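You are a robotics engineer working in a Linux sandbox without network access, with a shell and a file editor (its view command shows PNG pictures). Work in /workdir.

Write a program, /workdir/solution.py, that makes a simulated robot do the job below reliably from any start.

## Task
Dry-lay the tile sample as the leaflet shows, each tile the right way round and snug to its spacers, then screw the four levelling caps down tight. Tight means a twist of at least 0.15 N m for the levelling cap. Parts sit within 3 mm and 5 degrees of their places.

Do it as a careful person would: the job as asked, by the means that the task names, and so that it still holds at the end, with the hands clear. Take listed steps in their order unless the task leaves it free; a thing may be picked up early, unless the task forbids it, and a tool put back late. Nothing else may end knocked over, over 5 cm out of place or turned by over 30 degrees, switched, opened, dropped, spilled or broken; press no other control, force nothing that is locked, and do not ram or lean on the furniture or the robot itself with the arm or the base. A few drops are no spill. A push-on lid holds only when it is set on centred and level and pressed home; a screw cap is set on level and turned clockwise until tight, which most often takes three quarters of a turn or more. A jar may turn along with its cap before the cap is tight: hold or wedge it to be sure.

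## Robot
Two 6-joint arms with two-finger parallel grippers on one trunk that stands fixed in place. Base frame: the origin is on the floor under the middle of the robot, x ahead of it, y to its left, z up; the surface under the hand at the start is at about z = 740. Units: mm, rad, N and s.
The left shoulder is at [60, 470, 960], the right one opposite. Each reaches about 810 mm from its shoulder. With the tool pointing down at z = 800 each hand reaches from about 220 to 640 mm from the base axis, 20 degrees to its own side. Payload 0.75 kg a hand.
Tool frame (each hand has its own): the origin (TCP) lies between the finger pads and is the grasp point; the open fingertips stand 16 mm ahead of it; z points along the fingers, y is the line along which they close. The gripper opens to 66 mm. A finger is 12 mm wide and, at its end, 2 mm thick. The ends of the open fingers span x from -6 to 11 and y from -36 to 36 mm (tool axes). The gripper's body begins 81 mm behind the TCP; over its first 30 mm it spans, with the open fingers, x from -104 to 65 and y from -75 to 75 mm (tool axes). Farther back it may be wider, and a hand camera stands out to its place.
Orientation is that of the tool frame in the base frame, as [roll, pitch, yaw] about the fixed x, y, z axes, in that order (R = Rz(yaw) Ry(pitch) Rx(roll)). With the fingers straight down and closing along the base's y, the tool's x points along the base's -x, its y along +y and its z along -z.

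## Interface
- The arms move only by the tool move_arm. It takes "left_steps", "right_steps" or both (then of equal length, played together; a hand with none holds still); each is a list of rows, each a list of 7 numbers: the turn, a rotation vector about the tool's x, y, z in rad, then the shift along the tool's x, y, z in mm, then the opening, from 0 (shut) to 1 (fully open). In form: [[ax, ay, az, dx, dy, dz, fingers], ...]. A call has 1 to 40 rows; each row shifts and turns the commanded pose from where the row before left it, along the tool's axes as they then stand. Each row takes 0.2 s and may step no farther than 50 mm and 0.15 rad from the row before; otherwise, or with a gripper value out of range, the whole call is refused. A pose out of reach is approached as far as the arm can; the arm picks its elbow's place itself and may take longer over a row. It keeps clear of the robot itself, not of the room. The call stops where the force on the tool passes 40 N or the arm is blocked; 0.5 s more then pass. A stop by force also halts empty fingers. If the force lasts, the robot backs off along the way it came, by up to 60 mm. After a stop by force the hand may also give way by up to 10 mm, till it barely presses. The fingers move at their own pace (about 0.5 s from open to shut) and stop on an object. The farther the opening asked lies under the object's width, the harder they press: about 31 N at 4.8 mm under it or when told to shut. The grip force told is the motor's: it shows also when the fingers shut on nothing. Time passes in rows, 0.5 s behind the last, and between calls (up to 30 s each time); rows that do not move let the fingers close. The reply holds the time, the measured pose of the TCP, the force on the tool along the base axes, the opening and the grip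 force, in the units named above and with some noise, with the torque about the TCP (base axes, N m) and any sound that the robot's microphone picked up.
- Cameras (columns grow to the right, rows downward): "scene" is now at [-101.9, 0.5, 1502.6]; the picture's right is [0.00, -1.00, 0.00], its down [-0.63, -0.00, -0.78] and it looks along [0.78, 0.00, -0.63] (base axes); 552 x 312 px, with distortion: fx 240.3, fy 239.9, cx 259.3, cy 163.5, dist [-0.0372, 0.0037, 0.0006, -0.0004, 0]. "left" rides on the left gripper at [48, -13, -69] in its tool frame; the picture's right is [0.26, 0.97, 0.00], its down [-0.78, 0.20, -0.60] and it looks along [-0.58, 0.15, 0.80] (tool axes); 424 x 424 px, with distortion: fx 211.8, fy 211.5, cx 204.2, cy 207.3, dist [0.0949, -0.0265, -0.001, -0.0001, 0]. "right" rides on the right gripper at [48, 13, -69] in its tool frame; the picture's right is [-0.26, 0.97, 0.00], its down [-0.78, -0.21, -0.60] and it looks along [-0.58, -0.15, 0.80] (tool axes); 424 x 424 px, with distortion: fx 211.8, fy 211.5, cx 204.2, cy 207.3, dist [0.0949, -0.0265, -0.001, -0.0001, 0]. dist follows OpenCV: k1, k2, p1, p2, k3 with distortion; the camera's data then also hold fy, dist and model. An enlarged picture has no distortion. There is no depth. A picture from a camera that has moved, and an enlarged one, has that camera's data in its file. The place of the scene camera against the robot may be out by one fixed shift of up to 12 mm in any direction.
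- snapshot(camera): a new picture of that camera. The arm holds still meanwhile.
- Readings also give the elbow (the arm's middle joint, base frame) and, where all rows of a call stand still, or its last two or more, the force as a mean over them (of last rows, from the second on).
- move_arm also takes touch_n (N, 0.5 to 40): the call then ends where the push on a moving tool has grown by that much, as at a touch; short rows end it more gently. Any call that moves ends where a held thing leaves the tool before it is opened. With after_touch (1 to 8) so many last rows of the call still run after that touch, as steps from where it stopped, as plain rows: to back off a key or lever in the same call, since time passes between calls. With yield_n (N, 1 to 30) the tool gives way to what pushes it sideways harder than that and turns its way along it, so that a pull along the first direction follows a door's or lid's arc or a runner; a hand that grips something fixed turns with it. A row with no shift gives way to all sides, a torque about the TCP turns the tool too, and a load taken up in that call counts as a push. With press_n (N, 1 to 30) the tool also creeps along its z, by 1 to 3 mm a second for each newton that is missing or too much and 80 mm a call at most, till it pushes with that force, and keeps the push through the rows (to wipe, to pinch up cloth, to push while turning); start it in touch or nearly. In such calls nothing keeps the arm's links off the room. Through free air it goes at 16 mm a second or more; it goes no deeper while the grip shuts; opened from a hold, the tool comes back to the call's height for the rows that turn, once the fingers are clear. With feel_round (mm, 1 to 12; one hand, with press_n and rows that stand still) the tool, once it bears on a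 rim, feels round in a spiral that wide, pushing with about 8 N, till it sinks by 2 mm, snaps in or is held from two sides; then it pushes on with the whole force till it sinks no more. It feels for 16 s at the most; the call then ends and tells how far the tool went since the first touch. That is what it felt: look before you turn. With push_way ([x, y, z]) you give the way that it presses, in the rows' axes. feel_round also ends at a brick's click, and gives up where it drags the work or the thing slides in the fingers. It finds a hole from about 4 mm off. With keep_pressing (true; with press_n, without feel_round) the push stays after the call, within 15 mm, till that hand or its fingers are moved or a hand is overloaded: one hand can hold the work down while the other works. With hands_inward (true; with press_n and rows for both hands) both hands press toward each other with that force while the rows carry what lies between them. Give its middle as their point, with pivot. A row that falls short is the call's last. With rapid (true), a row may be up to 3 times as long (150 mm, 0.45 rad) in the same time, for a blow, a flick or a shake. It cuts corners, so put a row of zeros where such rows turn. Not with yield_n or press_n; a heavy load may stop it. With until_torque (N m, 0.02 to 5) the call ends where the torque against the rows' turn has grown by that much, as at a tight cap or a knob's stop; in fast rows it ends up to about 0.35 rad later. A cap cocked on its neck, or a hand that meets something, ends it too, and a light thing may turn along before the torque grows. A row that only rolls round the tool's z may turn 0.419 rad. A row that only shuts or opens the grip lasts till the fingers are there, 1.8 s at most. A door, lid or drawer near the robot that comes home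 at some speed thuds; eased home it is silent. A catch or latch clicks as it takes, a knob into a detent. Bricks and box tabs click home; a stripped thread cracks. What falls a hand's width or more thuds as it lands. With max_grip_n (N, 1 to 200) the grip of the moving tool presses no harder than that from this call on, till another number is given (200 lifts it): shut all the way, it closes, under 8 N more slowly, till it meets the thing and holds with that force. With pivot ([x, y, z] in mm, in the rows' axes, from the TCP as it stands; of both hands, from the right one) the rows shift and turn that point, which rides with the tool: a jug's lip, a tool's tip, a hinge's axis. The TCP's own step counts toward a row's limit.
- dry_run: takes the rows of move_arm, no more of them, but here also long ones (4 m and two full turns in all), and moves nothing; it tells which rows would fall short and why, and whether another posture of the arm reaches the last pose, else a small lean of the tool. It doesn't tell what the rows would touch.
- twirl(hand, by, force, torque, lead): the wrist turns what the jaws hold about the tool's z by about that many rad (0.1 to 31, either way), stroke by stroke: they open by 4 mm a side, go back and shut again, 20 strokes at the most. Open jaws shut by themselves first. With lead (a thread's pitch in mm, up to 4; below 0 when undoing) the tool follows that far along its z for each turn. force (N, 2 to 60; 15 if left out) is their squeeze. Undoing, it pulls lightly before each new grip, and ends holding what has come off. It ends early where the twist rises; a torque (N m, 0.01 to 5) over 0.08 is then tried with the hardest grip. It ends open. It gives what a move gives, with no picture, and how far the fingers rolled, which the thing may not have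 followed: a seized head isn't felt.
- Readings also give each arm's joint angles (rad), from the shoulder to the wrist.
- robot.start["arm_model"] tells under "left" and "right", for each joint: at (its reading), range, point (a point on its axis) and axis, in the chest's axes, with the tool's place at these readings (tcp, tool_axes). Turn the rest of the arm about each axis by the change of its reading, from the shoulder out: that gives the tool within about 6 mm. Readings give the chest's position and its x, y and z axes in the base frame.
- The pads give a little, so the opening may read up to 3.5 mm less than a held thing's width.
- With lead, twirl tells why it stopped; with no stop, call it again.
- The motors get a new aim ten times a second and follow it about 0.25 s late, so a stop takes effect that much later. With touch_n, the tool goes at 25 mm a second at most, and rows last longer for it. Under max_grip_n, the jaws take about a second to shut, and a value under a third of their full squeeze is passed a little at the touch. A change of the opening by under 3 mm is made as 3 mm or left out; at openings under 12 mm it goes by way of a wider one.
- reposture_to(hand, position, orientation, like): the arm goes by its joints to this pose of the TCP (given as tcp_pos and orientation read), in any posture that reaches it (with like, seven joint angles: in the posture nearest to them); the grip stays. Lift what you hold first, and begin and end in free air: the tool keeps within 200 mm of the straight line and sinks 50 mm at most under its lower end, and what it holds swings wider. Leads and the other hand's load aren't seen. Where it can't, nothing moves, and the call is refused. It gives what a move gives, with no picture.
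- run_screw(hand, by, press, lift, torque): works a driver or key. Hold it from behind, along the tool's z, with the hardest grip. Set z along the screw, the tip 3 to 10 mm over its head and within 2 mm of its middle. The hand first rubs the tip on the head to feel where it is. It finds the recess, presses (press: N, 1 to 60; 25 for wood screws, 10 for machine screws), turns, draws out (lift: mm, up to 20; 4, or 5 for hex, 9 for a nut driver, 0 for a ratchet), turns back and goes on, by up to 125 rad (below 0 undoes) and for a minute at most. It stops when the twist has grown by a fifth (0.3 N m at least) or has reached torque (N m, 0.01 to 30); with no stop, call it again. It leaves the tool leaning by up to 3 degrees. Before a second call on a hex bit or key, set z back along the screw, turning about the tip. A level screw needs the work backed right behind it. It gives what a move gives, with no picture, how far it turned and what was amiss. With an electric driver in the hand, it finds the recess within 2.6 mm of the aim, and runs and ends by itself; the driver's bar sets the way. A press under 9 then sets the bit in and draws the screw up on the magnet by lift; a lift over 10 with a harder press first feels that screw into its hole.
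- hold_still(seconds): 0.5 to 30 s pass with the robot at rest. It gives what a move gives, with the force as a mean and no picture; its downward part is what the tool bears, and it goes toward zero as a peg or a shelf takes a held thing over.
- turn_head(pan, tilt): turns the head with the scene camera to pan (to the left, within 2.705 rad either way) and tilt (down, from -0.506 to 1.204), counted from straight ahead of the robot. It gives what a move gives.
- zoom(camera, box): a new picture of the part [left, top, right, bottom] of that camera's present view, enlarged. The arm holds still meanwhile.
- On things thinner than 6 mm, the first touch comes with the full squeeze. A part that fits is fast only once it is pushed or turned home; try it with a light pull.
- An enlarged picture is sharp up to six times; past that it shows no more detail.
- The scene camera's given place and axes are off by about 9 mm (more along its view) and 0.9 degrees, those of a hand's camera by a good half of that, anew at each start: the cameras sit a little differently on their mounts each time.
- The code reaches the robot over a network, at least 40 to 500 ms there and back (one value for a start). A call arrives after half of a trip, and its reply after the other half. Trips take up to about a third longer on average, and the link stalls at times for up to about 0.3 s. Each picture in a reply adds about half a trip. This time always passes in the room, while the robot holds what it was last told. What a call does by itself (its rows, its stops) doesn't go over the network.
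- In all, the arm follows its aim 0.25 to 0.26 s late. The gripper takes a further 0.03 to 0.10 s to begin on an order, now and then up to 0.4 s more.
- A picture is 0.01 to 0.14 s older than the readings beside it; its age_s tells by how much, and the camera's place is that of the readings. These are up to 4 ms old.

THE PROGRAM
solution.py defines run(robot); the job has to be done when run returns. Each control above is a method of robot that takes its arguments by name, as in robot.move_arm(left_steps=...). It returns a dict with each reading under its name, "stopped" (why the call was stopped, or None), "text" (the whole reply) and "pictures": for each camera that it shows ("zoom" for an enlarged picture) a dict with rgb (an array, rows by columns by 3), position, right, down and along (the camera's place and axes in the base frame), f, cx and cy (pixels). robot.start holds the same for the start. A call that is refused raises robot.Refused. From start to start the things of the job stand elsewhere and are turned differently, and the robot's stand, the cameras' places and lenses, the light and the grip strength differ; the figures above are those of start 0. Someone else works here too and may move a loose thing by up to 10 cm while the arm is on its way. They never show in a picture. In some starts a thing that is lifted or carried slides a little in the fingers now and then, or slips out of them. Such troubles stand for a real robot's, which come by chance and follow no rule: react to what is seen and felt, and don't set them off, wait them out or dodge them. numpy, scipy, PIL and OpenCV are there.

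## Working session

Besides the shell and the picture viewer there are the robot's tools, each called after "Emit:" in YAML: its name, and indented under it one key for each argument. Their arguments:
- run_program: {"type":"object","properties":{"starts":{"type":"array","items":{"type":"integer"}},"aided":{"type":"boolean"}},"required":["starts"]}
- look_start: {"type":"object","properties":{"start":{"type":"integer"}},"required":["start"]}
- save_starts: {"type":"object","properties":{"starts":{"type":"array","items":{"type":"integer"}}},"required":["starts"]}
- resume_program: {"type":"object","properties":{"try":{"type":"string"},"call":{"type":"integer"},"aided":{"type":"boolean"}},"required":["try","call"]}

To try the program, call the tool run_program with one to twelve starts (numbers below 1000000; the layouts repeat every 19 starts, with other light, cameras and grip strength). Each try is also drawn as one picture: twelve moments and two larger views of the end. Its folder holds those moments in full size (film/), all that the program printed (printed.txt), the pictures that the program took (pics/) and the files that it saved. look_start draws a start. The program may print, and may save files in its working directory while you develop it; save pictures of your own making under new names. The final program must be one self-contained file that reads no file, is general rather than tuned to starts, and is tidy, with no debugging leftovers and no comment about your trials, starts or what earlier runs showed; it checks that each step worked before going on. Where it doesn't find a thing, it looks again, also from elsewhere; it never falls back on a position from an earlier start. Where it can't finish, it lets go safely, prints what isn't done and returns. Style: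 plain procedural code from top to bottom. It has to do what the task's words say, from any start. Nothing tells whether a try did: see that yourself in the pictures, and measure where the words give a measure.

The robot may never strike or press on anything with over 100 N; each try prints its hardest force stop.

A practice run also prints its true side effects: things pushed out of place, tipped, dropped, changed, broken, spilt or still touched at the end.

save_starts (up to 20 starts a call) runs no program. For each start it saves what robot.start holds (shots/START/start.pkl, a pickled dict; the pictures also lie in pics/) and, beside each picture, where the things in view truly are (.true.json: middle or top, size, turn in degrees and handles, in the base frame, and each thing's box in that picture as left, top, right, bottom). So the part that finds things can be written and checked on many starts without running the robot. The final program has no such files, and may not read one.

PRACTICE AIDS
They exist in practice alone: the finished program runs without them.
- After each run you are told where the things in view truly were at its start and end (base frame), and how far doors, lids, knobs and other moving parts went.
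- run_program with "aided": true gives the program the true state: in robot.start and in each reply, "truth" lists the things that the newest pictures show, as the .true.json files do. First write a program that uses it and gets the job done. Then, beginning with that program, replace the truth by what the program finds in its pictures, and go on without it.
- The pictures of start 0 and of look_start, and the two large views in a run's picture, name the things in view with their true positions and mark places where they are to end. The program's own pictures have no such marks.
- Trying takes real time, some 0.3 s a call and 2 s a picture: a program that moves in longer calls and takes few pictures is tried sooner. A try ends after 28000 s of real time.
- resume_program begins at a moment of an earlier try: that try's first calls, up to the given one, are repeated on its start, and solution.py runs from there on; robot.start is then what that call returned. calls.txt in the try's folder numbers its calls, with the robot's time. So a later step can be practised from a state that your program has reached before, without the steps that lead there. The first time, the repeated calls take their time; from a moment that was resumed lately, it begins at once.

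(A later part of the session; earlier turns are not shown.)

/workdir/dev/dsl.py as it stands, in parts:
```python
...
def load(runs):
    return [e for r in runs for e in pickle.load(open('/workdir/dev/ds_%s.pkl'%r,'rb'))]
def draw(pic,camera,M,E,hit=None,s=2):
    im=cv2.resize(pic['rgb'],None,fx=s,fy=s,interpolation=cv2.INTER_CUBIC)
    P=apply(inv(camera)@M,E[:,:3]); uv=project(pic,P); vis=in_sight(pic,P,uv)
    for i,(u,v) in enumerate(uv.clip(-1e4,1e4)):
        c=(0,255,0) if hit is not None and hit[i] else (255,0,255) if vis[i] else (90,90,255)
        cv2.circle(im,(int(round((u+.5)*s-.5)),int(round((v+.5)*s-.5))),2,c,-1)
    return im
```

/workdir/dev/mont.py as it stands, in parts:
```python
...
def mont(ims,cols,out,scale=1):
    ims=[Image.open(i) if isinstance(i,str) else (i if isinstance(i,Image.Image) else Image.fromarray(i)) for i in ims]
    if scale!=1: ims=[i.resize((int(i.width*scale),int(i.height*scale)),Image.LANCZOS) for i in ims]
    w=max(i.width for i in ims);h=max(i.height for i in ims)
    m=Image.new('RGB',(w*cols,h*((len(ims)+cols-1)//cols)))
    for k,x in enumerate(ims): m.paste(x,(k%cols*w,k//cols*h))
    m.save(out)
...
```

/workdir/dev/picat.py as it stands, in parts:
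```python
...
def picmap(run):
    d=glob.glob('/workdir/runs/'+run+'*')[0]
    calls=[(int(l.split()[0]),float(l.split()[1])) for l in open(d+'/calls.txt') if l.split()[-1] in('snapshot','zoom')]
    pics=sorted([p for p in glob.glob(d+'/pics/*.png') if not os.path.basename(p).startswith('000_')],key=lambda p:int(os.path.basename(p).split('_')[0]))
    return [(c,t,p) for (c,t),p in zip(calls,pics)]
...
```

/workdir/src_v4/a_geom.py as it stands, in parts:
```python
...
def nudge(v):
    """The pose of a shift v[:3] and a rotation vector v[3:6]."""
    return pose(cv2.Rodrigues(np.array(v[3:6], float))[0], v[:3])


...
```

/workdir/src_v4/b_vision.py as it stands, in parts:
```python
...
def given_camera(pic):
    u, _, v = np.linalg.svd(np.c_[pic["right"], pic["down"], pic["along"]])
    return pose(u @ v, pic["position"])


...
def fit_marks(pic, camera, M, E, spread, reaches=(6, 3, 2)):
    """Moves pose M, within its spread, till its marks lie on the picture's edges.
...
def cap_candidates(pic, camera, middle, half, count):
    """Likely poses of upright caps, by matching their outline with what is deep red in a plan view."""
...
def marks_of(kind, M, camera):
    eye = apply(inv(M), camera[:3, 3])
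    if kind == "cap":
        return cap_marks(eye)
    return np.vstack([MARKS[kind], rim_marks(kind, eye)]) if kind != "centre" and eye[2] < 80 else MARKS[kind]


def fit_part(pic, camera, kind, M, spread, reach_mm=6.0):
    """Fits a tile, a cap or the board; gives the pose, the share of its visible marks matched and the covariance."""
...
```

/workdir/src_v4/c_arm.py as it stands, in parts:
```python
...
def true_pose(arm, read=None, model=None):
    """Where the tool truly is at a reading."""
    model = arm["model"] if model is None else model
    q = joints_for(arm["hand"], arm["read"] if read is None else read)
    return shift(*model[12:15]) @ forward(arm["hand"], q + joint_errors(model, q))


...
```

```bash
cd /workdir && cat src/g_slide.py src/h_cap.py src/z_main.py; cat dev/r2.py
```

```text
# ---------------------------------------------------------------- sliding a tile home

PRESS_N, DRAG_N, HARDEST_N, FRICTION_RADIUS = 16.0, 6.0, 9.5, 34.0
SPACER_TIP_X = 10.0 - TILE_HALF
ENTRY_TILT = 2.5 * DEG


def exert(arm, G, wrench, still=1):
    """Commands a true pose in which the fingertips exert a wrench; pressing down eases the joints' friction."""
    q = joints_to_read(arm, G)
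    torques = jacobian(arm["hand"], q, LOW_TIP).T @ wrench
    if send(arm, [aim_for(arm, q + lead(arm, q, 0.72 * arm["way"]) + torques / STIFFNESS)], still):
        raise Trouble("the %s arm was stopped: %s" % (arm["hand"], arm["reply"]["stopped"]))


def set_ways(arm, G, onward):
    """Notes which way each joint has to turn from pose G onward."""
    dq = joints_to_read(arm, onward) - joints_to_read(arm, G)
    arm["way"] = np.where(abs(dq) > 0.04 * DEG, np.sign(dq), arm["way"])


def rocking_torque(arm):
    """The torque about the heading by which the tile pushes harder on one fingertip than on the other, in N mm."""
    M, force, torque = true_pose(arm), arm["reply"][arm["hand"] + "_force"], arm["reply"][arm["hand"] + "_ft_torque"]
    return (1000 * np.array(torque) - np.cross(M[:3, :3] @ LOW_TIP, force)) @ rot_z(heading_of(M))[:, 0]


def drag(arm, hold, goal, homing, step=2.0):
    """Drags the pressed tile towards a pose till it is there or stuck.

    To and from its shoulder the arm is stiff; across that it is soft. A drag mainly in the stiff direction is led
    by position and steered by force; any other is led by force and kept on its line by position. Both
    fingertips are kept equally loaded.
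    """
    M = true_pose(arm)
    now = M @ hold["grip"]
    to_tool = inv(now) @ tool_at(apply(M, LOW_TIP), leaning(heading_of(M), hold["lean"]), LOW_TIP)
    origin, yaw = now[:2, 3].copy(), yaw_of(now)
    length, turn = norm(goal[:2, 3] - origin), wrap(yaw_of(goal) - yaw)
    along = (goal[:2, 3] - origin) / length
    radial, tangential = rot_z(bearing(arm["hand"], origin))[:2, :2].T
    stiff, soft = radial * np.copysign(1, along @ radial), tangential * np.copysign(1, along @ tangential)
    by_force = along @ stiff < (0.75 if homing else 0.4)
    friction, lag, stuck = DRAG_N - 1.2 * (by_force and not homing), hold["lag"], 0
    for _ in range(int(2 * length / step) + 16):
        done = (now[:2, 3] - origin) @ along
        ahead = min(step, length - done)
        if ahead < 0.7 or stuck > (10 if by_force else 5):
            break
        on_line = origin + along * done
        way = 7 * along + on_line - now[:2, 3]
        way += stiff * max(0, (0 if by_force else 0.4) * norm(way) - way @ stiff)
        way /= norm(way)
        xy = on_line + 0.6 * ahead * along if by_force else now[:2, 3] + ahead * way
        turn_due = np.clip(wrap(yaw + turn * min(1, 1.4 * (done + step) / length) - yaw_of(now)), -2.5 * DEG, 2.5 * DEG)
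        share = np.r_[way, FRICTION_RADIUS * turn_due / 2.5]
        share /= norm(share)
        target = flat(*(xy + lag * radial), hold["z"], yaw_of(now) + 0.5 * turn_due)
        set_ways(arm, target @ to_tool, flat(*(target[:2, 3] + 2 * along), hold["z"], yaw_of(now) + turn_due) @ to_tool)
        force = stiff * DRAG_N * (share[:2] @ stiff) + soft * friction * (share[:2] @ soft)
        torque = hold["rock"] * rot_z(heading_of(M))[:, 0] + UP * DRAG_N * FRICTION_RADIUS * share[2]
        hold["wrench"] = np.r_[force, -PRESS_N, torque]
        exert(arm, target @ to_tool, hold["wrench"])
        before, now = now, true_pose(arm) @ hold["grip"]
        went, miss = now[:2, 3] - before[:2, 3], xy - now[:2, 3]
        if by_force:
            behind, miss = 0.6 * ahead - went @ along, miss - along * (miss @ along)
        else:
            behind = ((went @ stiff) * (way @ soft) - (went @ soft) * (way @ stiff)) * np.sign(way @ soft)
        lag = np.clip(lag + 0.6 * miss @ radial, -6, 6)
        friction = np.clip(friction + (0.3 if homing else 0.2 if by_force else 0.14) * np.clip(behind, -6, 2), 3, HARDEST_N)
        hold["rock"] = np.clip(hold["rock"] + 0.3 * rocking_torque(arm), -500, 500)
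        stuck = stuck + 1 if norm(went) < 0.3 else 0
        if TRACE: B = rot_z(bearing(arm["hand"], now[:3, 3])).T; note("     at", offset_of(hold["place"], now) * [1, 1, 57.3], "lag %.1f fr %.1f" % (lag, friction), "F", B @ arm["reply"][arm["hand"] + "_force"], "ur %.2f" % (way @ radial), "FP"[not by_force], "rock %.0f %.0f roll %.2f" % (hold["rock"], rocking_torque(arm), true_pose(arm)[2, 1] / DEG))  #DEV
    if not (stuck or homing):
        hold["lag"] = np.clip((hold["lag"] + lag) / 3, -2, 2)


def snugness(offset):
    """Under 1 where a tile is as snug as it should be."""
    return max(norm(offset[:2]) / 1.2, abs(offset[2]) / (1.6 * DEG))


def edge_goal(offset):
    """Where to drag an edge tile next. It gets between its two spacer tips a little turned, one front corner first."""
    x, y, yaw = offset
    side = -np.sign(yaw) if abs(yaw) > DEG else np.sign(y) or 1
    first, second = apply(flat(x, y, 0, yaw), [(-TILE_HALF, way * side * TILE_HALF, 0) for way in (-1, 1)])
    depth, gap = SPACER_TIP_X - first[0], side * first[1] + TILE_HALF
    staging = np.array([15, side * 3.5, -side * ENTRY_TILT])
    if SPACER_TIP_X - second[0] > 1.5 or (depth > 0 and abs(gap) < 1.3):
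        if abs(yaw) > 4.5 * DEG:
            return np.array([x + 11, 0.3 * y, 0.3 * yaw])
        if depth > 8.5 and abs(yaw) > 2 * DEG:
            return np.array([7.0, 0, -0.3 * yaw])
        return np.array([x - 4.5 if abs(yaw) > 2 * DEG and x < 11 else -2.5, 0, -0.3 * yaw])
    if depth > -1.5 and 0 < gap < 20 and abs(yaw) < 6 * DEG:
        return np.array([x - 1.5 - max(0.0, -depth), y - side * (gap + 1), -side * ENTRY_TILT])
    if depth > -2.5:
        return np.array([x + depth + 6, y, yaw + np.clip(staging[2] - yaw, -2 * DEG, 2 * DEG)])
    if gap > 56 or gap < -25:
        return np.array([max(17 + TILE_HALF * np.sin(abs(yaw)), min(x, 24)), np.sign(y) * (45 if gap > 0 else 15), yaw])
    if abs(yaw) > 4.5 * DEG and abs(y) < 18:
        return staging + ((14, 0, 0) if x < 22 else 0)
    if not -0.5 < gap < 9 or depth < -9:
        return staging + (TILE_HALF * np.sin(abs(yaw)), 0, 0)
    return np.array([x + depth - 3, y - side * (gap - 2), -side * ENTRY_TILT])


def corner_goal(offset):
    """Where to drag a corner tile next. It has to come in clear of its neighbours, and square."""
    x, y, yaw = offset
    clear = 3 + TILE_HALF * abs(np.sin(yaw))
    if min(x, y) < clear - 4 and max(x, y) > 8:
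        return np.array([max(x + 1, clear + 2), max(y + 1, clear + 2), 0])
    if max(x, y) > 16:
        return np.array([clear + 3, clear + 3, 0])
    if abs(yaw) > 1.4 * DEG:
        return np.array([x + 7, y + 7, 0]) if max(x, y) < 7 else np.array([2, 2, 0])
    left = np.maximum([x, y], 0.05)
    return np.r_[np.minimum([x, y], 0) - 2.5 * left / norm(left) - 0.6, 0]


def next_goal(kind, offset, farthest):
    step = (edge_goal if kind == "edge" else corner_goal)(offset) - offset
    return offset + step * min(1, farthest / norm(step[:2]))


def lies_aside(kind, offset):
    return kind == "edge" and abs(offset[1]) > 15


def path_ahead(kind, offset):
    """The offsets that a tile is to pass under one press: till it is in front of its place, or from there till it is in."""
    path, aside = [offset], lies_aside(kind, offset)
    while len(path) < 24 and (lies_aside(kind, path[-1] * 1.3) if aside else norm(path[-1][:2]) > 9):
        path.append(next_goal(kind, path[-1], 6))
    return path if aside else path + [path[-1] * (0.7, 0, 0.7), np.array([-2.0, -2.0 * (kind == "corner"), 0])]


def slide_home(job, tile):
    """Presses two fingertips on a tile that lies by its place and slides it in, looking after each stretch."""
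    kind, home = tile["kind"], place_of(job, tile["kind"], tile["place"])
    path = path_ahead(kind, offset_of(home, tile["pose"]))
    arm, opening, grip = plan_press(job, tile, [home @ flat(x, y, 0, yaw) for x, y, yaw in path])
    prisms = obstacles(job, tile, FACE_Z)
    work_with(job, arm)
    arm["opening"] = opening
    travel(job, arm, shift(0, 0, 14) @ tile["pose"] @ inv(grip), still=3)
    pic, camera = tile_picture(job, arm)
    seen = measure(pic, camera, kind, board_in(job, arm, pic, camera, tile) @ tile["pose"], 5)
    if seen is None or norm(seen[:2, 3] - tile["pose"][:2, 3]) > 7 or abs(offset_of(tile["pose"], seen)[2]) > 6 * DEG:
        raise Trouble("the tile does not lie as expected")
    tile["pose"] = levelled(seen)
    G = tile["pose"] @ inv(grip)
    settle(arm, shift(0, 0, 8) @ G, 1.5, 4.0, 1.0 * DEG, tries=4)
    follow(arm, straight(true_pose(arm), G, 3), 1)
    hold = {"lag": 0.0, "rock": 0.0, "z": seen[2, 3], "lean": np.arccos(-G[2, 2]), "wrench": np.array([0, 0, -PRESS_N, 0, 0, 0])}
    exert(arm, true_pose(arm), hold["wrench"])
    for _ in range(14):
        pic, camera = tile_picture(job, arm)
        seen = measure(pic, camera, kind, tile["pose"], 4)
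        if seen is None:
            break
        tile["pose"] = flat(*seen[:2, 3], hold["z"], yaw_of(seen))
        place = board_in(job, arm, pic, camera, tile) @ home
        offset = offset_of(place, seen)
        hold["grip"] = inv(true_pose(arm)) @ tile["pose"]
        hold["place"] = place  #DEV
        margin = rim_margin(hold["grip"], opening)
        for farthest in (14 if norm(offset[:2]) < 35 else 25, 10, 7, 4):
            x, y, yaw = next_goal(kind, offset, farthest)
            goal = flat(*apply(place, (x, y, 0))[:2], hold["z"], yaw_of(place) + yaw)
            G = goal @ inv(hold["grip"])
            room = clearance(moved_balls(G, hand_balls(arm["hand"], opening)), prisms) if can_reach(arm, G) else -np.inf
            if room > 1:
                break
        note("  slide", kind, tile["place"], offset * [1, 1, 57.3], "slip", difference(grip, hold["grip"])[[0, 1, 5]] * [1, 1, 57.3], "rim %.0f room %.0f" % (margin, room), "t %.0f" % arm["reply"]["clock"], np.array([x, y, yaw * 57.3]) if snugness(offset) >= 0.7 else "snug")  #DEV
        if snugness(offset) < 0.7 or margin < 2.5 or room <= 1:
            break
        if opening < 40 and lies_aside(kind, path[0]) and not lies_aside(kind, offset):
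            break
        drag(arm, hold, goal, homing=min(x, y) < 0 if kind == "corner" else x < min(6.5, offset[0] - 3))
        tile["pose"] = levelled(true_pose(arm) @ hold["grip"])
    G = true_pose(arm)
    for share in (0.5, 0.0):
        exert(arm, G, share * hold["wrench"] * (0.6, 0.6, 1, 0, 0, 0), 0)
    rise(arm, 14)


# ---------------------------------------------------------------- putting a cap on and screwing it down

TIGHT_NM, SEAT_PUSH = 0.36, np.array([0, 0, -3.0, 0, 0, 0])
# A cap that touches the post slides away from the arm, so the search begins a little short of it.
SEARCH = [(-0.9, 0)] * 3 + [(-0.9, 0) + r * rot_z(a * DEG)[:2, 0] for r in (1.2, 2.2) for a in (0, 180, 60, 240, 120, 300)]


def mouth_of(arm):
    """Where the middle of the held cap's foot is."""
    return apply(true_pose(arm) @ arm["held"]["in_tool"], (0, 0, -CAP_HEIGHT))


def cap_over(arm, foot, gap, turn=0.0):
    """The tool pose that holds the cap's foot at a height over a pose."""
    return foot @ flat(0, 0, gap + CAP_HEIGHT, turn) @ inv(arm["held"]["in_tool"])


def creep_down(arm, foot):
    """Brings the held cap down to just over the post in small steps, so that no joint has to turn back at the end."""
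    mouth = apply(arm["held"]["in_tool"], (0, 0, -CAP_HEIGHT))
    for _ in range(3):
        settle(arm, cap_over(arm, foot, POST_TOP + 9), 0.7, 1.5, DEG, mouth, tries=3)
        for _ in range(10):
            gap = mouth_of(arm)[2] - foot[2, 3]
            if gap < POST_TOP + 2.8:
                break
            settle(arm, cap_over(arm, foot, gap - 1.6), 0.45, 0.7, DEG, mouth, tries=1)
        if norm(mouth_of(arm)[:2] - foot[:2, 3]) < 0.8:
            break


def put_on_post(job, arm, grip, goal):
    """Lowers the held cap over a post till it rests on the thread, starts it there and lets go."""
    travel(job, arm, shift(0, 0, POST_TOP + 9) @ goal @ inv(grip), still=3)
    for aside in SEARCH:
        check_hold(arm, *hand_picture(arm, mouth_of(arm) + UP * CAP_HEIGHT / 2, 45))
        post = levelled(board_in(job, arm, *tile_picture(job, arm)) @ goal @ shift(0, 0, -CAP_HEIGHT))
        if not can_reach(arm, cap_over(arm, post, THREAD_START)):
            raise Trouble("the cap has turned too far in the fingers")
        creep_down(arm, post @ shift(*aside, 0))
        note("  post over", apply(inv(post), mouth_of(arm)), np.array(aside))  #DEV
        sink(arm, mouth_of(arm)[2] - post[2, 3] - POST_TOP + 7)
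        note("  post gap", apply(inv(post), mouth_of(arm)))  #DEV
        if mouth_of(arm)[2] - post[2, 3] < POST_TOP - 2.8:
            follow(arm, [cap_over(arm, post, gap) for gap in np.arange(POST_TOP - 8, THREAD_START - 3, -2)], 2, SEAT_PUSH)
            note("  post gap", apply(inv(post), mouth_of(arm)))  #DEV
            if mouth_of(arm)[2] - post[2, 3] < THREAD_START + 5:
                turns = [turn for turn in np.arange(-5, -31, -5) * DEG if can_reach(arm, cap_over(arm, post, THREAD_START, turn))]
                follow(arm, [cap_over(arm, post, THREAD_START - 2, turn) for turn in turns], 1, SEAT_PUSH)
                return let_go(job, arm, shift(0, 0, THREAD_START) @ goal)
        go_to(arm, cap_over(arm, post, POST_TOP + 9), 5, still=3)
    raise Trouble("the cap did not go on to its post")


def twist_of(arm):
    """The torque with which the cap holds against a clockwise turn."""
    return arm["reply"][arm["hand"] + "_ft_torque"][2]


def screw_down(job, cap):
    """Turns a cap that sits on its post clockwise, stroke by stroke, till it is tight on two grips in a row."""
    gap = max(0.0, cap_gap(cap["pose"]))
    _, arm, grip, _ = cap_endings(job, cap["place"], cap)[0]
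    _, first, last = stroke_for(job, arm, cap, place_of(job, "cap", cap["place"])[:3, 3], grip)
    note("screw", cap["place"], arm["hand"], "gap %.1f stroke %.0f" % (gap, (first - last) / DEG), "lean %.0f" % (np.arccos(-grip[2, 2]) / DEG))  #DEV
    work_with(job, arm)
    arm["opening"] = OPEN_TO_LEAVE["cap"]
    start = flat(*cap["pose"][:3, 3], (first + last) / 2)
    travel(job, arm, shift(0, 0, 26) @ start @ inv(grip), still=3)
    seat = (board_in(job, arm, *tile_picture(job, arm)) @ place_of(job, "cap", cap["place"]))[:3, 3]
    to_go, turned, stops = gap / THREAD_PITCH * 2 * np.pi, 0.0, 0

    def tool_for(heading):
        return flat(*seat + (0, 0, max(0.0, gap - turned / (2 * np.pi) * THREAD_PITCH)), heading) @ inv(grip)

    heading = yaw_of(start)
    go_to(arm, tool_for(heading), 6)
    while stops < 2 and turned < to_go + 2 * np.pi:
        back = np.linspace(heading, first, 2 + int((first - heading) / (8 * DEG)))[1:]
        follow(arm, [tool_for(h) for h in back], 1)
        settle(arm, tool_for(first), 2.2, 1.8, 2 * DEG, tries=3)
        set_fingers(arm, 0, 1)
        if not holds(arm, "cap"):
            raise Trouble("the fingers did not get hold of the cap")
        heading, twist = first, 0.0
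        if turned + first - last < to_go - 150 * DEG:
            follow(arm, [tool_for(h) for h in np.linspace(first, last, 2 + int((first - last) / (8 * DEG)))[1:]], 1, SEAT_PUSH)
            heading, twist = last, twist_of(arm)
        while heading > last + 1.5 * DEG and twist < TIGHT_NM:
            heading -= (5 if twist < 0.17 else 2) * DEG
            follow(arm, [tool_for(heading)], 1, SEAT_PUSH)
            twist = twist_of(arm)
            if TRACE: note("      %.0f %.2f" % ((first - heading) / DEG, twist))  #DEV
        turned += first - heading
        stops = stops + 1 if twist >= TIGHT_NM and (stops == 0 or first - heading < 20 * DEG) else int(twist >= TIGHT_NM)
        note("  stroke %.0f turned %.0f twist %.2f width %.1f" % ((first - heading) / DEG, turned / DEG, twist, arm["width"]), miss_of(arm, tool_for(heading))[:3])  #DEV
        set_fingers(arm, OPEN_TO_LEAVE["cap"], 1)
    rise(arm, CAP_HEIGHT)
    if stops < 2:
        raise Trouble("the cap did not get tight")
    job["tight"].add(cap["place"])


# ---------------------------------------------------------------- the job

KINDS = ("edge", "corner", "cap")
PLACE_NAMES = {"edge": "laying the %s edge tile", "corner": "laying the %s corner tile", "cap": "tightening the %s cap"}
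SIDES = ("far left", "near left", "near right", "far right"), ("far", "left", "near", "right")
ATTEMPTS, ROUNDS, LOOSEST = 12, 90, 1.9


def places(job):
    """All places in the leaflet's order; of each kind the far ones first."""
    return [(kind, k) for kind in KINDS
            for k in sorted(range(4), key=lambda k: -round((place_of(job, kind, k)[0, 3] - job["board"][0, 3]) / 25))]


def is_done(job, kind, k):
    """Whether the last survey shows a place done; a tile that has passed once is judged more leniently."""
    part = part_at(job, kind, k)
    if part is None:
        return False
    if kind == "cap":
        return k in job["tight"] and cap_gap(part["pose"]) < 1.5
    slack = LOOSEST if (kind, k) in job["passed"] else min(LOOSEST, 0.85 + 0.15 * job["attempts"][kind, k])
    return snugness(offset_of(place_of(job, kind, k), part["pose"])) < slack


def work_on(job, kind, k):
    part = part_at(job, kind, k)
    if part is None:
        part, arm, grip, start, goal, arrives = plan_move(job, kind, k)
        take(job, arm, part, grip, start)
        (put_on_post if arrives and kind == "cap" else put_down)(job, arm, grip, goal)
        if not arrives:
            return
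        part["place"] = k
        save_job(job, "down_%s%d_%d" % (kind, k, job["attempts"][kind, k]))  #DEV
    (screw_down if kind == "cap" else slide_home)(job, part)


def free_hands(job):
    """After a mishap: puts back what is still held, opens the fingers and lifts them."""
    for arm in job["arms"].values():
        part = arm["held"]
        set_fingers(arm, arm["opening"], 2)
        if part is not None and holds(arm, part["kind"]):
            with contextlib.suppress(Trouble):
                rise(arm, 15)
                put_down(job, arm, part["grip"], part["from"])
        arm["held"] = None
        set_fingers(arm, max(arm["opening"], arm["width"] + 8))
        if true_pose(arm)[2, 3] < FACE_Z + 100:
            with contextlib.suppress(Trouble):
                rise(arm, 35)


def set_up(job):
    for arm in job["arms"].values():
        follow(arm, swing(arm["hand"], arm["read"], parking(arm["hand"])))
    find_board(job)
    survey(job)
    for arm in job["arms"].values():
        calibrate(job, arm)
        park(job, arm)


def lay_sample(job):
    """Looks at the table and works on the first place that is not done; no step is begun before the last is done."""
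    for _ in range(ROUNDS):
        try:
            survey(job)
            save_job(job, "cycle%d" % sum(job["attempts"].values()))  #DEV
            job["passed"] = {place for place in places(job) if is_done(job, *place)}
            undone = [place for place in places(job) if place not in job["passed"]]
            place = next((place for place in undone if place[0] == undone[0][0] and job["attempts"][place] < ATTEMPTS), None)
            if place is None:
                return
            job["attempts"][place] += 1
            note("WORK", place, job["attempts"][place])  #DEV
            work_on(job, *place)
        except Trouble as trouble:
            print("Trying anew: %s." % trouble)
            free_hands(job)


def run(robot):
    job = {"robot": robot, "arms": {hand: new_arm(robot, hand) for hand in SIDE}, "parts": [],
           "attempts": collections.Counter(), "passed": set(), "tight": set()}
    try:
        set_up(job)
        lay_sample(job)
    except (Trouble, robot.Refused) as trouble:
        print("Giving up: %s." % trouble)
        free_hands(job)
    undone = [PLACE_NAMES[kind] % SIDES[kind == "edge"][k] for kind in KINDS for k in range(4) if (kind, k) not in job["passed"]]
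    print("Not done: %s." % ", ".join(undone) if undone else "All eight tiles are laid and all four caps are tight.")
    note("passed", dict(job["attempts"]))  #DEV
TRACE = True
_run = run
def run(robot):
    try:
        _run(robot)
    except Exception:
        import traceback; print(traceback.format_exc())
    finally:
        print("\n" * 3000)
```

```bash
cd /workdir && cat dev/devhead.py; cat dev/picat.py; cat dev/mont.py; cat dev/v.sh; ls runs | tail -30; cat dev/x3.py
```

```text
import pickle, os, time
np.set_printoptions(precision=2, suppress=True, linewidth=220)
def note(*a): print(*a)
LOG = []
def save_job(job, name):
    d = {k: v for k, v in job.items() if k not in ("robot", "arms")}
    d["arms"] = {h: {k: v for k, v in a.items() if k != "robot"} for h, a in job["arms"].items()}
    pickle.dump(d, open(name + ".pkl", "wb"))
    pickle.dump(LOG, open("log.pkl", "wb"))
    print("saved", name, "at clock", max(a["reply"]["clock"] for a in job["arms"].values()))
def load_job(robot, path):
    job = pickle.load(open(path, "rb")); job["robot"] = robot
    for a in job["arms"].values(): a["robot"] = robot
    return job
_take_reply = take_reply
def take_reply(arm, reply):
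    LOG.append((arm["hand"], arm["aim"].copy(), {k: v for k, v in reply.items() if k not in ("pictures", "truth")}))
    return _take_reply(arm, reply)
def state(arm, tag=""):
    r = arm["reply"]; h = arm["hand"]; M = true_pose(arm)
    print(tag, "t", r["clock"], "tip", apply(M, TIP), "F", np.array(r[h + "_force"]), "T", np.array(r[h + "_ft_torque"]), "w", r[h + "_grip_width"], r[h + "_finger_force"])
TRACE, INFO = False, {}
import sys,glob,os,re
def picmap(run):
    d=glob.glob('/workdir/runs/'+run+'*')[0]
    calls=[(int(l.split()[0]),float(l.split()[1])) for l in open(d+'/calls.txt') if l.split()[-1] in('snapshot','zoom')]
    pics=sorted([p for p in glob.glob(d+'/pics/*.png') if not os.path.basename(p).startswith('000_')],key=lambda p:int(os.path.basename(p).split('_')[0]))
    return [(c,t,p) for (c,t),p in zip(calls,pics)]
if __name__=='__main__':
    m=picmap(sys.argv[1])
    for a in sys.argv[2:]:
        if a.startswith('t'): print(min(m,key=lambda x:abs(x[1]-float(a[1:])))[2])
        else: print(min(m,key=lambda x:abs(x[0]-int(a)))[2])
import sys
from PIL import Image
def mont(ims,cols,out,scale=1):
    ims=[Image.open(i) if isinstance(i,str) else (i if isinstance(i,Image.Image) else Image.fromarray(i)) for i in ims]
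    if scale!=1: ims=[i.resize((int(i.width*scale),int(i.height*scale)),Image.LANCZOS) for i in ims]
    w=max(i.width for i in ims);h=max(i.height for i in ims)
    m=Image.new('RGB',(w*cols,h*((len(ims)+cols-1)//cols)))
    for k,x in enumerate(ims): m.paste(x,(k%cols*w,k//cols*h))
    m.save(out)
if __name__=='__main__': mont(sys.argv[3:],int(sys.argv[1]),'/workdir/t.png',float(sys.argv[2]))
#!/bin/bash
# v.sh run [pattern] : the main lines of a run's print
f=$(ls -d /workdir/runs/$1*|head -1)/printed.txt
grep -E "^(WORK|survey|press|plan|screw|stopped|Trying|Giving|Not done|All eight|passed|Trace|.*Error)|  slide|  post gap${2:+|$2}" $f | cut -c1-${W:-170}
034_start3
034_start6
034_start8
035_start10
035_start13
035_start16
035_start18
035_start2
035_start4
035_start5
035_start9
036_start10
036_start13
036_start5
037_start10
037_start5
038_start10
038_start5
039_start10
039_start19
039_start20
039_start21
039_start22
039_start23
039_start24
039_start25
039_start26
039_start27
039_start29
039_start5
def run(robot):
    job = {"robot": robot, "arms": {hand: new_arm(robot, hand) for hand in SIDE}, "parts": [],
           "attempts": collections.Counter(), "passed": set(), "tight": set()}
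    try:
        experiment(job)
    except Exception:
        import traceback; print(traceback.format_exc())
    finally:
        print("\n" * 3000)
def experiment(job):
    for arm in job["arms"].values():
        follow(arm, swing(arm["hand"], arm["read"], parking(arm["hand"])))
    find_board(job); survey(job)
    arm = job["arms"]["right"]
    calibrate(job, arm); park(job, arm); survey(job)
    best = (np.inf,)
    for part in job["parts"]:
        if part["kind"] == "cap": continue
        for cost, a, grip, start in takings(job, part)[:30]:
            if a is not arm: continue
            for k in range(4):
                goal = job["board"] @ flat(70, -90, 0, k * QUARTER + 45 * DEG)
                c = cost + way_to_hold(job, arm, part, goal, grip, 63)[0]
                if c < best[0]: best = (c, part, grip, start, goal)
    _, tile, grip, start, goal = best
    take(job, arm, tile, grip, start); put_down(job, arm, grip, goal)
    save_job(job, "ready")
    kind = tile["kind"]
    for name, N, lean, opening, rows in (("N16", 16, 30, 44, 0), ("N22", 22, 30, 44, 0), ("N27", 27, 30, 44, 0), ("N22 1row", 22, 30, 44, 1), ("N22 5rows", 22, 30, 44, 5), ("N22 30rows", 22, 30, 44, 30),
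            ("N22 shut", 22, 30, 0, 0), ("N22 lean20", 22, 20, 44, 0), ("N22 lean37", 22, 37, 44, 0), ("side30", 16, 30, 0, -1), ("side-30", 16, -30, 0, -1), ("side37", 16, 37, 0, -1)):
        heading = bearing("right", tile["pose"][:3, 3])
        R = leaning(heading, lean * DEG)
        point = LOW_TIP
        if rows < 0:
            R = leaning(heading, abs(lean) * DEG) @ rot_z(np.sign(lean) * QUARTER); point = TIP + (0, -np.sign(lean) * -2, 0)
            if (R @ (point - TIP))[2] > 0: point = 2 * TIP - point
        G = tool_at(tile["pose"][:3, 3], R, point)
        if not can_reach(arm, G): print("RES", name, "out of reach"); continue
        set_fingers(arm, opening)
        travel(job, arm, shift(0, 0, 14) @ G, still=3)
        seen = look_at(job, arm, kind, tile["pose"], 6)
        if seen is None: print("RES", name, "not seen"); continue
        tile["pose"] = levelled(seen)
        G = tool_at(tile["pose"][:3, 3], R, point)
        settle(arm, shift(0, 0, 8) @ G, 1.5, 4.0, 1.0 * DEG, tries=4)
        follow(arm, straight(true_pose(arm), G, 3), 1)
        radial = rot_z(heading)[:, 0]
        def wrench(f):
            F = f * radial - UP * N
            return np.r_[F, np.cross(R @ (point - LOW_TIP), F)]
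        exert(arm, G, wrench(0))
        at = 0.0
        out = []
        for way in (1, -1, 1, -1):
            before = look_at(job, arm, kind, tile["pose"], 4)
            A = true_pose(arm)
            Fs = []
            if rows > 0:
                set_ways(arm, G, shift(*(2 * way * radial)) @ G)
                aims = []
                for k in range(rows):
                    at += way * 7.5 / rows
                    q = joints_to_read(arm, shift(*(at * radial)) @ G)
                    aims.append(aim_for(arm, q + lead(arm, q, 0.72 * arm["way"]) + jacobian("right", q, LOW_TIP).T @ wrench(way * 0.4 * N) / STIFFNESS))
                send(arm, aims, 1); Fs = [rot_z(heading).T @ arm["reply"]["right_force"]] * 3
            for k in range(5 * (rows <= 0)):
                at += way * 1.5
                set_ways(arm, G, shift(*(2 * way * radial)) @ G)
                with contextlib.suppress(Trouble): exert(arm, shift(*(at * radial)) @ G, wrench(way * 0.4 * N))
                Fs.append(rot_z(heading).T @ arm["reply"]["right_force"])
            B = true_pose(arm)
            after = look_at(job, arm, kind, shift(*(0.5 * (apply(B, point) - apply(A, point)))) @ tile["pose"], 6)
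            if before is None or after is None: out.append("unseen"); continue
            tile["pose"] = levelled(after)
            out.append("%.1f/%.1f(F %.0f %.0f)" % ((after[:3, 3] - before[:3, 3]) @ radial, (apply(B, point) - apply(A, point)) @ radial, np.mean(Fs[2:], 0)[0], np.mean(Fs[2:], 0)[2]))
        print("RES", name, *out, "z %.1f" % (apply(true_pose(arm), point)[2] - tile["pose"][2, 3]))
        G = true_pose(arm)
        exert(arm, G, np.zeros(6), 0)
        rise(arm, 20)
```

```bash
cd /workdir && for r in 039_start10 039_start27 039_start29; do echo == $r; grep -n -E "measure cap|survey|Trying|plan " runs/$r/printed.txt | cut -c1-170 | head -60; done
```

```text
== 039_start10
3:survey EEEEKKKKCCCC min share 1.00
25:survey EEEEKKKKCCCC min share 1.00
57:  measure cap share 0.69 [ 0.59  0.43 -0.36  0.2   0.91  0.  ]
64:  measure cap share 0.90 [-0.18  0.01  0.89  0.27  0.4  -0.  ]
83:  measure cap share 0.38 [ 1.85 -0.93 -2.51 -0.8  -1.91 -0.  ]
89:survey EEEEKKKCCCC min share 1.00
== 039_start27
3:survey EEEEKKKKCCCC min share 1.00
27:survey EEEEKKKKCCCC min share 1.00
59:  measure cap share 0.58 [ 1.17  0.03 -0.31  0.25  0.71  0.  ]
66:  measure cap share 0.71 [-0.33  0.03  0.51  0.5   0.57  0.  ]
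73:  measure cap share 0.55 [ 0.02  0.18 -0.66 -0.    0.44 -0.  ]
80:  measure cap share 0.81 [-0.78  0.47  0.43  0.16  0.88  0.  ]
99:  measure cap share 0.65 [ 0.34 -0.35 -0.34 -0.05  0.79 -0.  ]
106:  measure cap share 0.83 [-0.24  0.14  0.53 -0.04  0.83  0.  ]
125:  measure cap share 0.38 [-4.27  1.29  4.26 -3.38 -9.81  0.  ]
131:survey EEEEKKKCCCC min share 1.00
== 039_start29
3:survey EEEEKKKKCCCC min share 1.00
25:survey EEEEKKKKCCCC min share 1.00
57:  measure cap share 0.63 [ 0.06  0.55 -0.01 -0.03  0.59  0.  ]
64:  measure cap share 0.72 [-0.92 -0.05  0.65  0.26  0.38 -0.  ]
83:  measure cap share 0.44 [ 1.98 -0.37 -2.79 -0.14 -2.11  0.  ]
93:survey EEEEKKKKCCCC min share 1.00
110:  measure cap share 0.41 [ 1.95 -0.64 -3.23 -0.36 -1.92 -0.  ]
116:survey EEEEKKKCCCC min share 1.00
```

```bash
cd /workdir && sed -n 55,92p runs/039_start10/printed.txt | cut -c1-150; python3 dev/picat.py 039_start10 t225 t232 t240 t245; python3 - <<'E'
import sys; sys.path.insert(0,'dev')
from picat import picmap
for r in ('039_start10','039_start27','039_start29'):
    print(r,[(c,t,p.split('/')[-1]) for c,t,p in picmap(r)][-14:])
E
```

```text
  go right [ 553.81 -130.52  792.01] miss [-0.29 -0.36 -0.82]
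  travel right [ 639.09 -266.11  797.37] miss [ 1.47 -1.22 -2.13] rows 11
  measure cap share 0.69 [ 0.59  0.43 -0.36  0.2   0.91  0.  ]
  go right [ 639.75 -265.8   782.01] miss [-0.3  -1.21 -1.12]
  settled 1 [ 0.32 -0.17 -0.1 ] [ 0.1  -0.04  0.11]
  go right [ 639.75 -265.8   752.01] miss [-0.18 -0.94 -0.89]
  settled 0 [-0.18 -0.94 -0.89] [-0.05 -0.   -0.1 ]
  go right [ 641.04 -264.71  771.19] miss [ 0.33 -0.39 -0.18]
  travel right [ 317.77 -101.91  766.37] miss [-0.43  1.12  0.74] rows 36
  measure cap share 0.90 [-0.18  0.01  0.89  0.27  0.4  -0.  ]
  settled 1 [0.35 0.45 0.23] [ 0.11  0.24 -0.15]
  settled 0 [-0.82 -1.06 -2.57] [-0.39  0.45 -0.06]
  go right [318.   -99.89 791.12] miss [-1.4   0.51  2.05]
RES ok cap slide 0.9 0.5
  travel right [ 553.94 -131.27  802.35] miss [0.67 0.87 0.51] rows 26
  measure corner share 1.00 [ 0.51  0.23  0.27 -0.41  0.27 -0.04]
  go right [ 553.65 -131.75  775.61] miss [1.17 0.57 0.77]
  settled 4 [ 0.94 -0.46  1.68] [-0.35 -0.09 -0.18]
  go right [ 553.65 -131.75  757.61] miss [-2.01  0.16 -1.08]
  settled 1 [ 0.04 -0.27  0.09] [-0.15 -0.16  0.04]
  go right [ 553.67 -131.5   775.53] miss [ 1.2  -0.07  2.75]
  travel right [ 441.83 -253.21  758.79] miss [-1.35 -0.23  0.1 ] rows 10
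  measure corner share 0.97 [ 0.05 -0.11  0.07 -0.37  0.14  0.11]
  settled 0 [-1.11 -0.22 -2.05] [ 0.12  0.11 -0.08]
  settled 0 [-1.43 -0.41 -2.41] [-0.19  0.07 -0.04]
  go right [ 443.95 -252.83  771.15] miss [-0.47 -0.63 -0.47]
RES ok corner slide 0.1 0.4
  travel right [ 321.64 -102.44  795.02] miss [-1.35 -1.79  0.1 ] rows 12
  measure cap share 0.38 [ 1.85 -0.93 -2.51 -0.8  -1.91 -0.  ]
RES trouble cap the cap is no longer where it was seen t 232.7 tip [ 322.99 -100.65  794.93]
  go right [ 323.86 -100.69  830.12] miss [ 0.52 -0.23  0.85]
  travel right [ 305.6 -470.   945. ] miss [-1.58 -0.72 -1.42] rows 19
  park lag [-0.18 -0.76 -0.13 -0.11  0.21  0.26]
  head board share 0.93 [ 0.    0.03 -0.06 -0.   -0.   -0.  ]
survey EEEEKKKCCCC min share 1.00
RES truth [] 11
saved trouble3 at clock 247.9
  travel right [ 556.62 -266.77  789.79] miss [2.23 0.23 3.28] rows 17
/workdir/runs/039_start10/pics/142_right.png
/workdir/runs/039_start10/pics/148_zoom.png
/workdir/runs/039_start10/pics/148_zoom.png
/workdir/runs/039_start10/pics/158_zoom.png
039_start10 [(87, 160.4, '109_right.png'), (91, 168.2, '114_zoom.png'), (98, 187.2, '122_zoom.png'), (104, 202.8, '130_right.png'), (115, 222.1, '142_right.png'), (120, 233.1, '148_zoom.png'), (129, 249.9, '158_zoom.png'), (130, 250.8, '159_zoom.png'), (131, 252.7, '160_zoom.png'), (132, 254.5, '162_scene.png'), (134, 260.7, '164_right.png'), (145, 281.5, '176_right.png'), (152, 296.2, '184_right.png'), (162, 315.2, '196_right.png')]
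039_start27 [(127, 199.9, '150_zoom.png'), (135, 213.4, '159_right.png'), (143, 225.7, '168_right.png'), (149, 236.9, '175_zoom.png'), (155, 250.4, '182_zoom.png'), (163, 264.0, '191_right.png'), (174, 280.5, '203_right.png'), (182, 294.0, '212_zoom.png'), (191, 307.9, '222_zoom.png'), (192, 308.6, '223_zoom.png'), (193, 309.9, '224_zoom.png'), (194, 311.3, '225_scene.png'), (196, 316.8, '227_right.png'), (206, 331.9, '238_right.png')]
039_start29 [(131, 238.6, '160_zoom.png'), (132, 240.3, '161_zoom.png'), (133, 242.0, '162_scene.png'), (135, 247.2, '164_right.png'), (148, 269.1, '179_right.png'), (155, 282.0, '186_zoom.png'), (164, 297.1, '196_zoom.png'), (165, 298.0, '197_zoom.png'), (166, 299.6, '198_zoom.png'), (167, 301.4, '200_scene.png'), (169, 306.8, '202_right.png'), (180, 325.4, '214_right.png'), (185, 337.1, '220_right.png'), (193, 353.8, '228_right.png')]
```

```bash
cd /workdir && python3 dev/mont.py 3 0.8 runs/039_start10/pics/148_zoom.png runs/039_start27/pics/212_zoom.png runs/039_start29/pics/186_zoom.png runs/039_start10/pics/158_zoom.png runs/039_start10/pics/160_zoom.png runs/039_start10/pics/162_scene.png; python3 -c "
from PIL import Image;print(Image.open('/workdir/t.png').size)"
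```

```text
(1323, 678)
```

View /workdir/t.png

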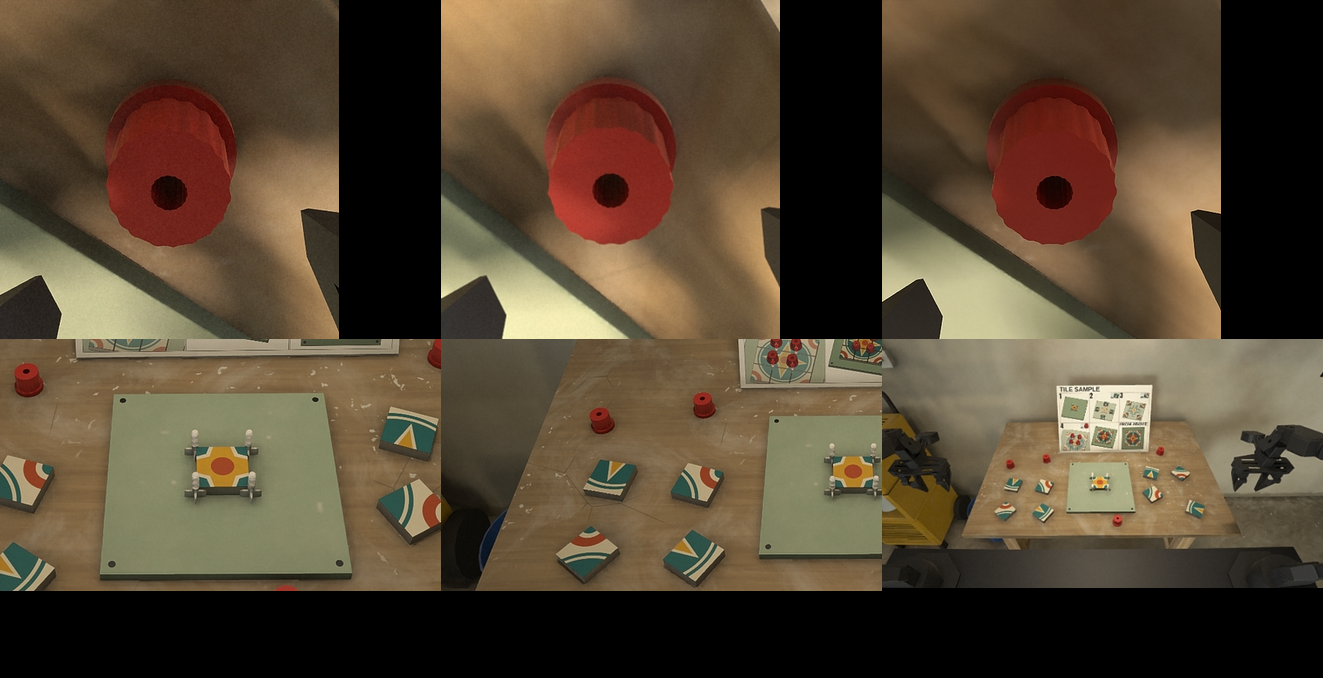

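```bash
cd /workdir && cat dev/dsl.py; cat dev/replay.py; cat dev/v5.py; cat runs/039_start10/pics/148_zoom.json; ls runs/039_start10 | head -30; ls shots | head -50
```

```text
import sys,glob,pickle,json
from PIL import Image
exec("".join(open(f).read() for f in sorted(glob.glob('/workdir/src/[a-h]_*.py'))))
np.set_printoptions(precision=2, suppress=True, linewidth=220)
NOTES=[]
def note(*a): NOTES.append(a)
TRACE=False
def full(p):
    p=dict(p); p['rgb']=np.array(Image.open(p['file']).convert('RGB')); h,w=p['rgb'].shape[:2]
    p['hidden']=np.unpackbits(p['hidden'])[:h*w].reshape(h,w); return p
def load(runs):
    return [e for r in runs for e in pickle.load(open('/workdir/dev/ds_%s.pkl'%r,'rb'))]
def draw(pic,camera,M,E,hit=None,s=2):
    im=cv2.resize(pic['rgb'],None,fx=s,fy=s,interpolation=cv2.INTER_CUBIC)
    P=apply(inv(camera)@M,E[:,:3]); uv=project(pic,P); vis=in_sight(pic,P,uv)
    for i,(u,v) in enumerate(uv.clip(-1e4,1e4)):
        c=(0,255,0) if hit is not None and hit[i] else (255,0,255) if vis[i] else (90,90,255)
        cv2.circle(im,(int(round((u+.5)*s-.5)),int(round((v+.5)*s-.5))),2,c,-1)
    return im
"""replay.py RUN : replays a run offline and dumps the inputs of measure and board_in"""
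import sys,glob,pickle,json,os,numpy as np
from PIL import Image
sys.path.insert(0,'/workdir/dev')
from picat import picmap
run=sys.argv[1]; d=glob.glob('/workdir/runs/'+run+'*')[0]
L=pickle.load(open(d+'/log.pkl','rb')); P=picmap(run)
def load(p):
    j=json.load(open(p[:-4]+'.json')); j['rgb']=np.array(Image.open(p).convert('RGB')); return j
class End(Exception): pass
class R:
    Refused=End
    def __init__(s):
        s.start=pickle.load(open('/workdir/shots/%s/start.pkl'%d.split('start')[-1],'rb')); s.i=0; s.p=0
        job=pickle.load(open(d+'/cycle0.pkl','rb'))
    def move_arm(s,**k):
        if s.i>=len(L): raise End()
        s.i+=1; return L[s.i-1][2]
    reposture_to=move_arm
    def turn_head(s,**k): pass
    def hold_still(s,**k): pass
    def pic(s,name):
        s.p+=1; s.name=P[s.p-1][2]; p=load(s.name); p['file']=s.name; return {'pictures':{name:p}}
    def snapshot(s,camera): return s.pic(camera)
    def zoom(s,camera,box): return s.pic('zoom')
g={}
exec(open(d+'/solution.py').read(),g)
g['save_job']=lambda *a:None
out=[]; m0=g['measure']; b0=g['board_in']
strip=lambda pic:{k:(np.packbits(v) if k=='hidden' else v) for k,v in pic.items() if k!='rgb'}
def measure(pic,camera,kind,guess,doubt,tilt=0.02):
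    M=m0(pic,camera,kind,guess,doubt,tilt); out.append(('measure',strip(pic),camera,kind,guess,doubt,tilt,M,sys._getframe(1).f_code.co_name)); return M
def board_in(job,pic,camera,without=None):
    B=b0(job,pic,camera,without); out.append(('board',strip(pic),camera,{'board':job['board'],'passed':set(job['passed']),'parts':[dict(p) for p in job['parts'] if p is not without]},B)); return B
g['measure']=measure; g['board_in']=board_in
try: g['run'](R())
except (End,IndexError): pass
pickle.dump(out,open('/workdir/dev/ds_%s.pkl'%run,'wb'))
exec(open('/workdir/dev/dsl.py').read())
sys.path.insert(0,"/workdir/dev"); from mont import mont
D=[e for e in load([sys.argv[1]]) if e[0]=='board']
ims=[]
for _,p,cam,job,B0 in D:
    pic=full(p); B=board_in(job,pic,cam); n=p['file'].split('/')[-1]
    print(n,*NOTES[-1][1:],'eye',apply(inv(job['board']),cam[:3,3]))
    if n.split('_')[0] in sys.argv[2:]:
        E=MARKS['centre']; _,hit,_=fit_marks(pic,cam,B,E,(1e-3,)*3+(1e-6,)*3,(2,)); ims.append(draw(pic,cam,B,E,hit)[:520])
if ims: mont(ims,2,'/workdir/t.png',1)
{"position": [280.9, -120.1, 874.0], "right": [-0.6408, 0.7673, 0.0269], "down": [0.5665, 0.4489, 0.691], "along": [0.5181, 0.4581, -0.7223], "f": 590.6, "cx": 252.8, "cy": 424.1, "age_s": 0.02}calls.txt
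film
film.png
log.pkl
pics
printed.txt
solution.py
trouble3.pkl
0
1
10
11
12
13
14
15
16
17
18
2
3
4
5
6
7
8
9
```

```bash
cd /workdir && ls runs/039_start27/*.pkl runs/039_start29/*.pkl; ls dev/ds_*; cat > dev/c1.py <<'E'
exec(open('/workdir/dev/dsl.py').read())
sys.path.insert(0,"/workdir/dev"); from mont import mont
ims=[]
for run,n in (('039_start10','148'),('039_start27','212'),('039_start29','186'),('039_start29','150')):
    fs=glob.glob('/workdir/runs/%s/pics/%s_zoom.png'%(run,n))
    if not fs: continue
    f=fs[0]
    job=pickle.load(open(sorted(glob.glob('/workdir/runs/%s/trouble*.pkl'%run))[0],'rb')); arm=job['arms']['right']
    pic=json.load(open(f[:-4]+'.json')); pic['rgb']=np.array(Image.open(f).convert('RGB')); pic['hidden']=np.zeros(pic['rgb'].shape[:2],np.uint8)
    in_tool = nudge(arm["model"][6:12]) @ arm["mount"]
    cam=true_pose(arm, given_camera(pic) @ inv(arm["mount"])) @ in_tool
    ray=cam[:3,:3]@np.array([(212-pic['cx'])/pic['f'],(212-pic['cy'])/pic['f'],1]); mid=cam[:3,3]+ray*(754-cam[2,3])/ray[2]
    g=cap_candidates(pic,cam,np.r_[mid[:2],768],(20,20),1)[0]
    for sp in ((5,5,3,.02,.02,0),(5,5,0,0,0,0)):
        M,share,_=fit_part(pic,cam,'cap',g,sp,7)
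        E=marks_of('cap',g,cam); _,hit,_=fit_marks(pic,cam,M,E,(1e-3,)*3+(1e-6,)*3,(2,))
        print(run,g[:3,3],M[:3,3],share); ims.append(draw(pic,cam,M,E,hit)[100:700,200:660])
mont(ims,4,'/workdir/t.png',0.9)
E
python3 dev/c1.py
```

```text
runs/039_start27/log.pkl
runs/039_start27/trouble7.pkl
runs/039_start29/log.pkl
runs/039_start29/trouble3.pkl
runs/039_start29/trouble5.pkl
dev/ds_032_start0.pkl
dev/ds_032_start7.pkl
039_start10 [ 322.3  -102.65  768.  ] [ 323.22 -101.86  765.06] 0.4107142857142857
039_start10 [ 322.3  -102.65  768.  ] [ 322.1  -102.66  768.  ] 0.48214285714285715
039_start27 [321.35  43.02 768.  ] [322.35  44.07 766.3 ] 0.39285714285714285
039_start27 [321.35  43.02 768.  ] [321.98  43.48 768.  ] 0.4107142857142857
039_start29 [316.03 -72.35 768.  ] [317.54 -71.34 764.66] 0.4107142857142857
039_start29 [316.03 -72.35 768.  ] [316.29 -72.64 768.  ] 0.41964285714285715
```

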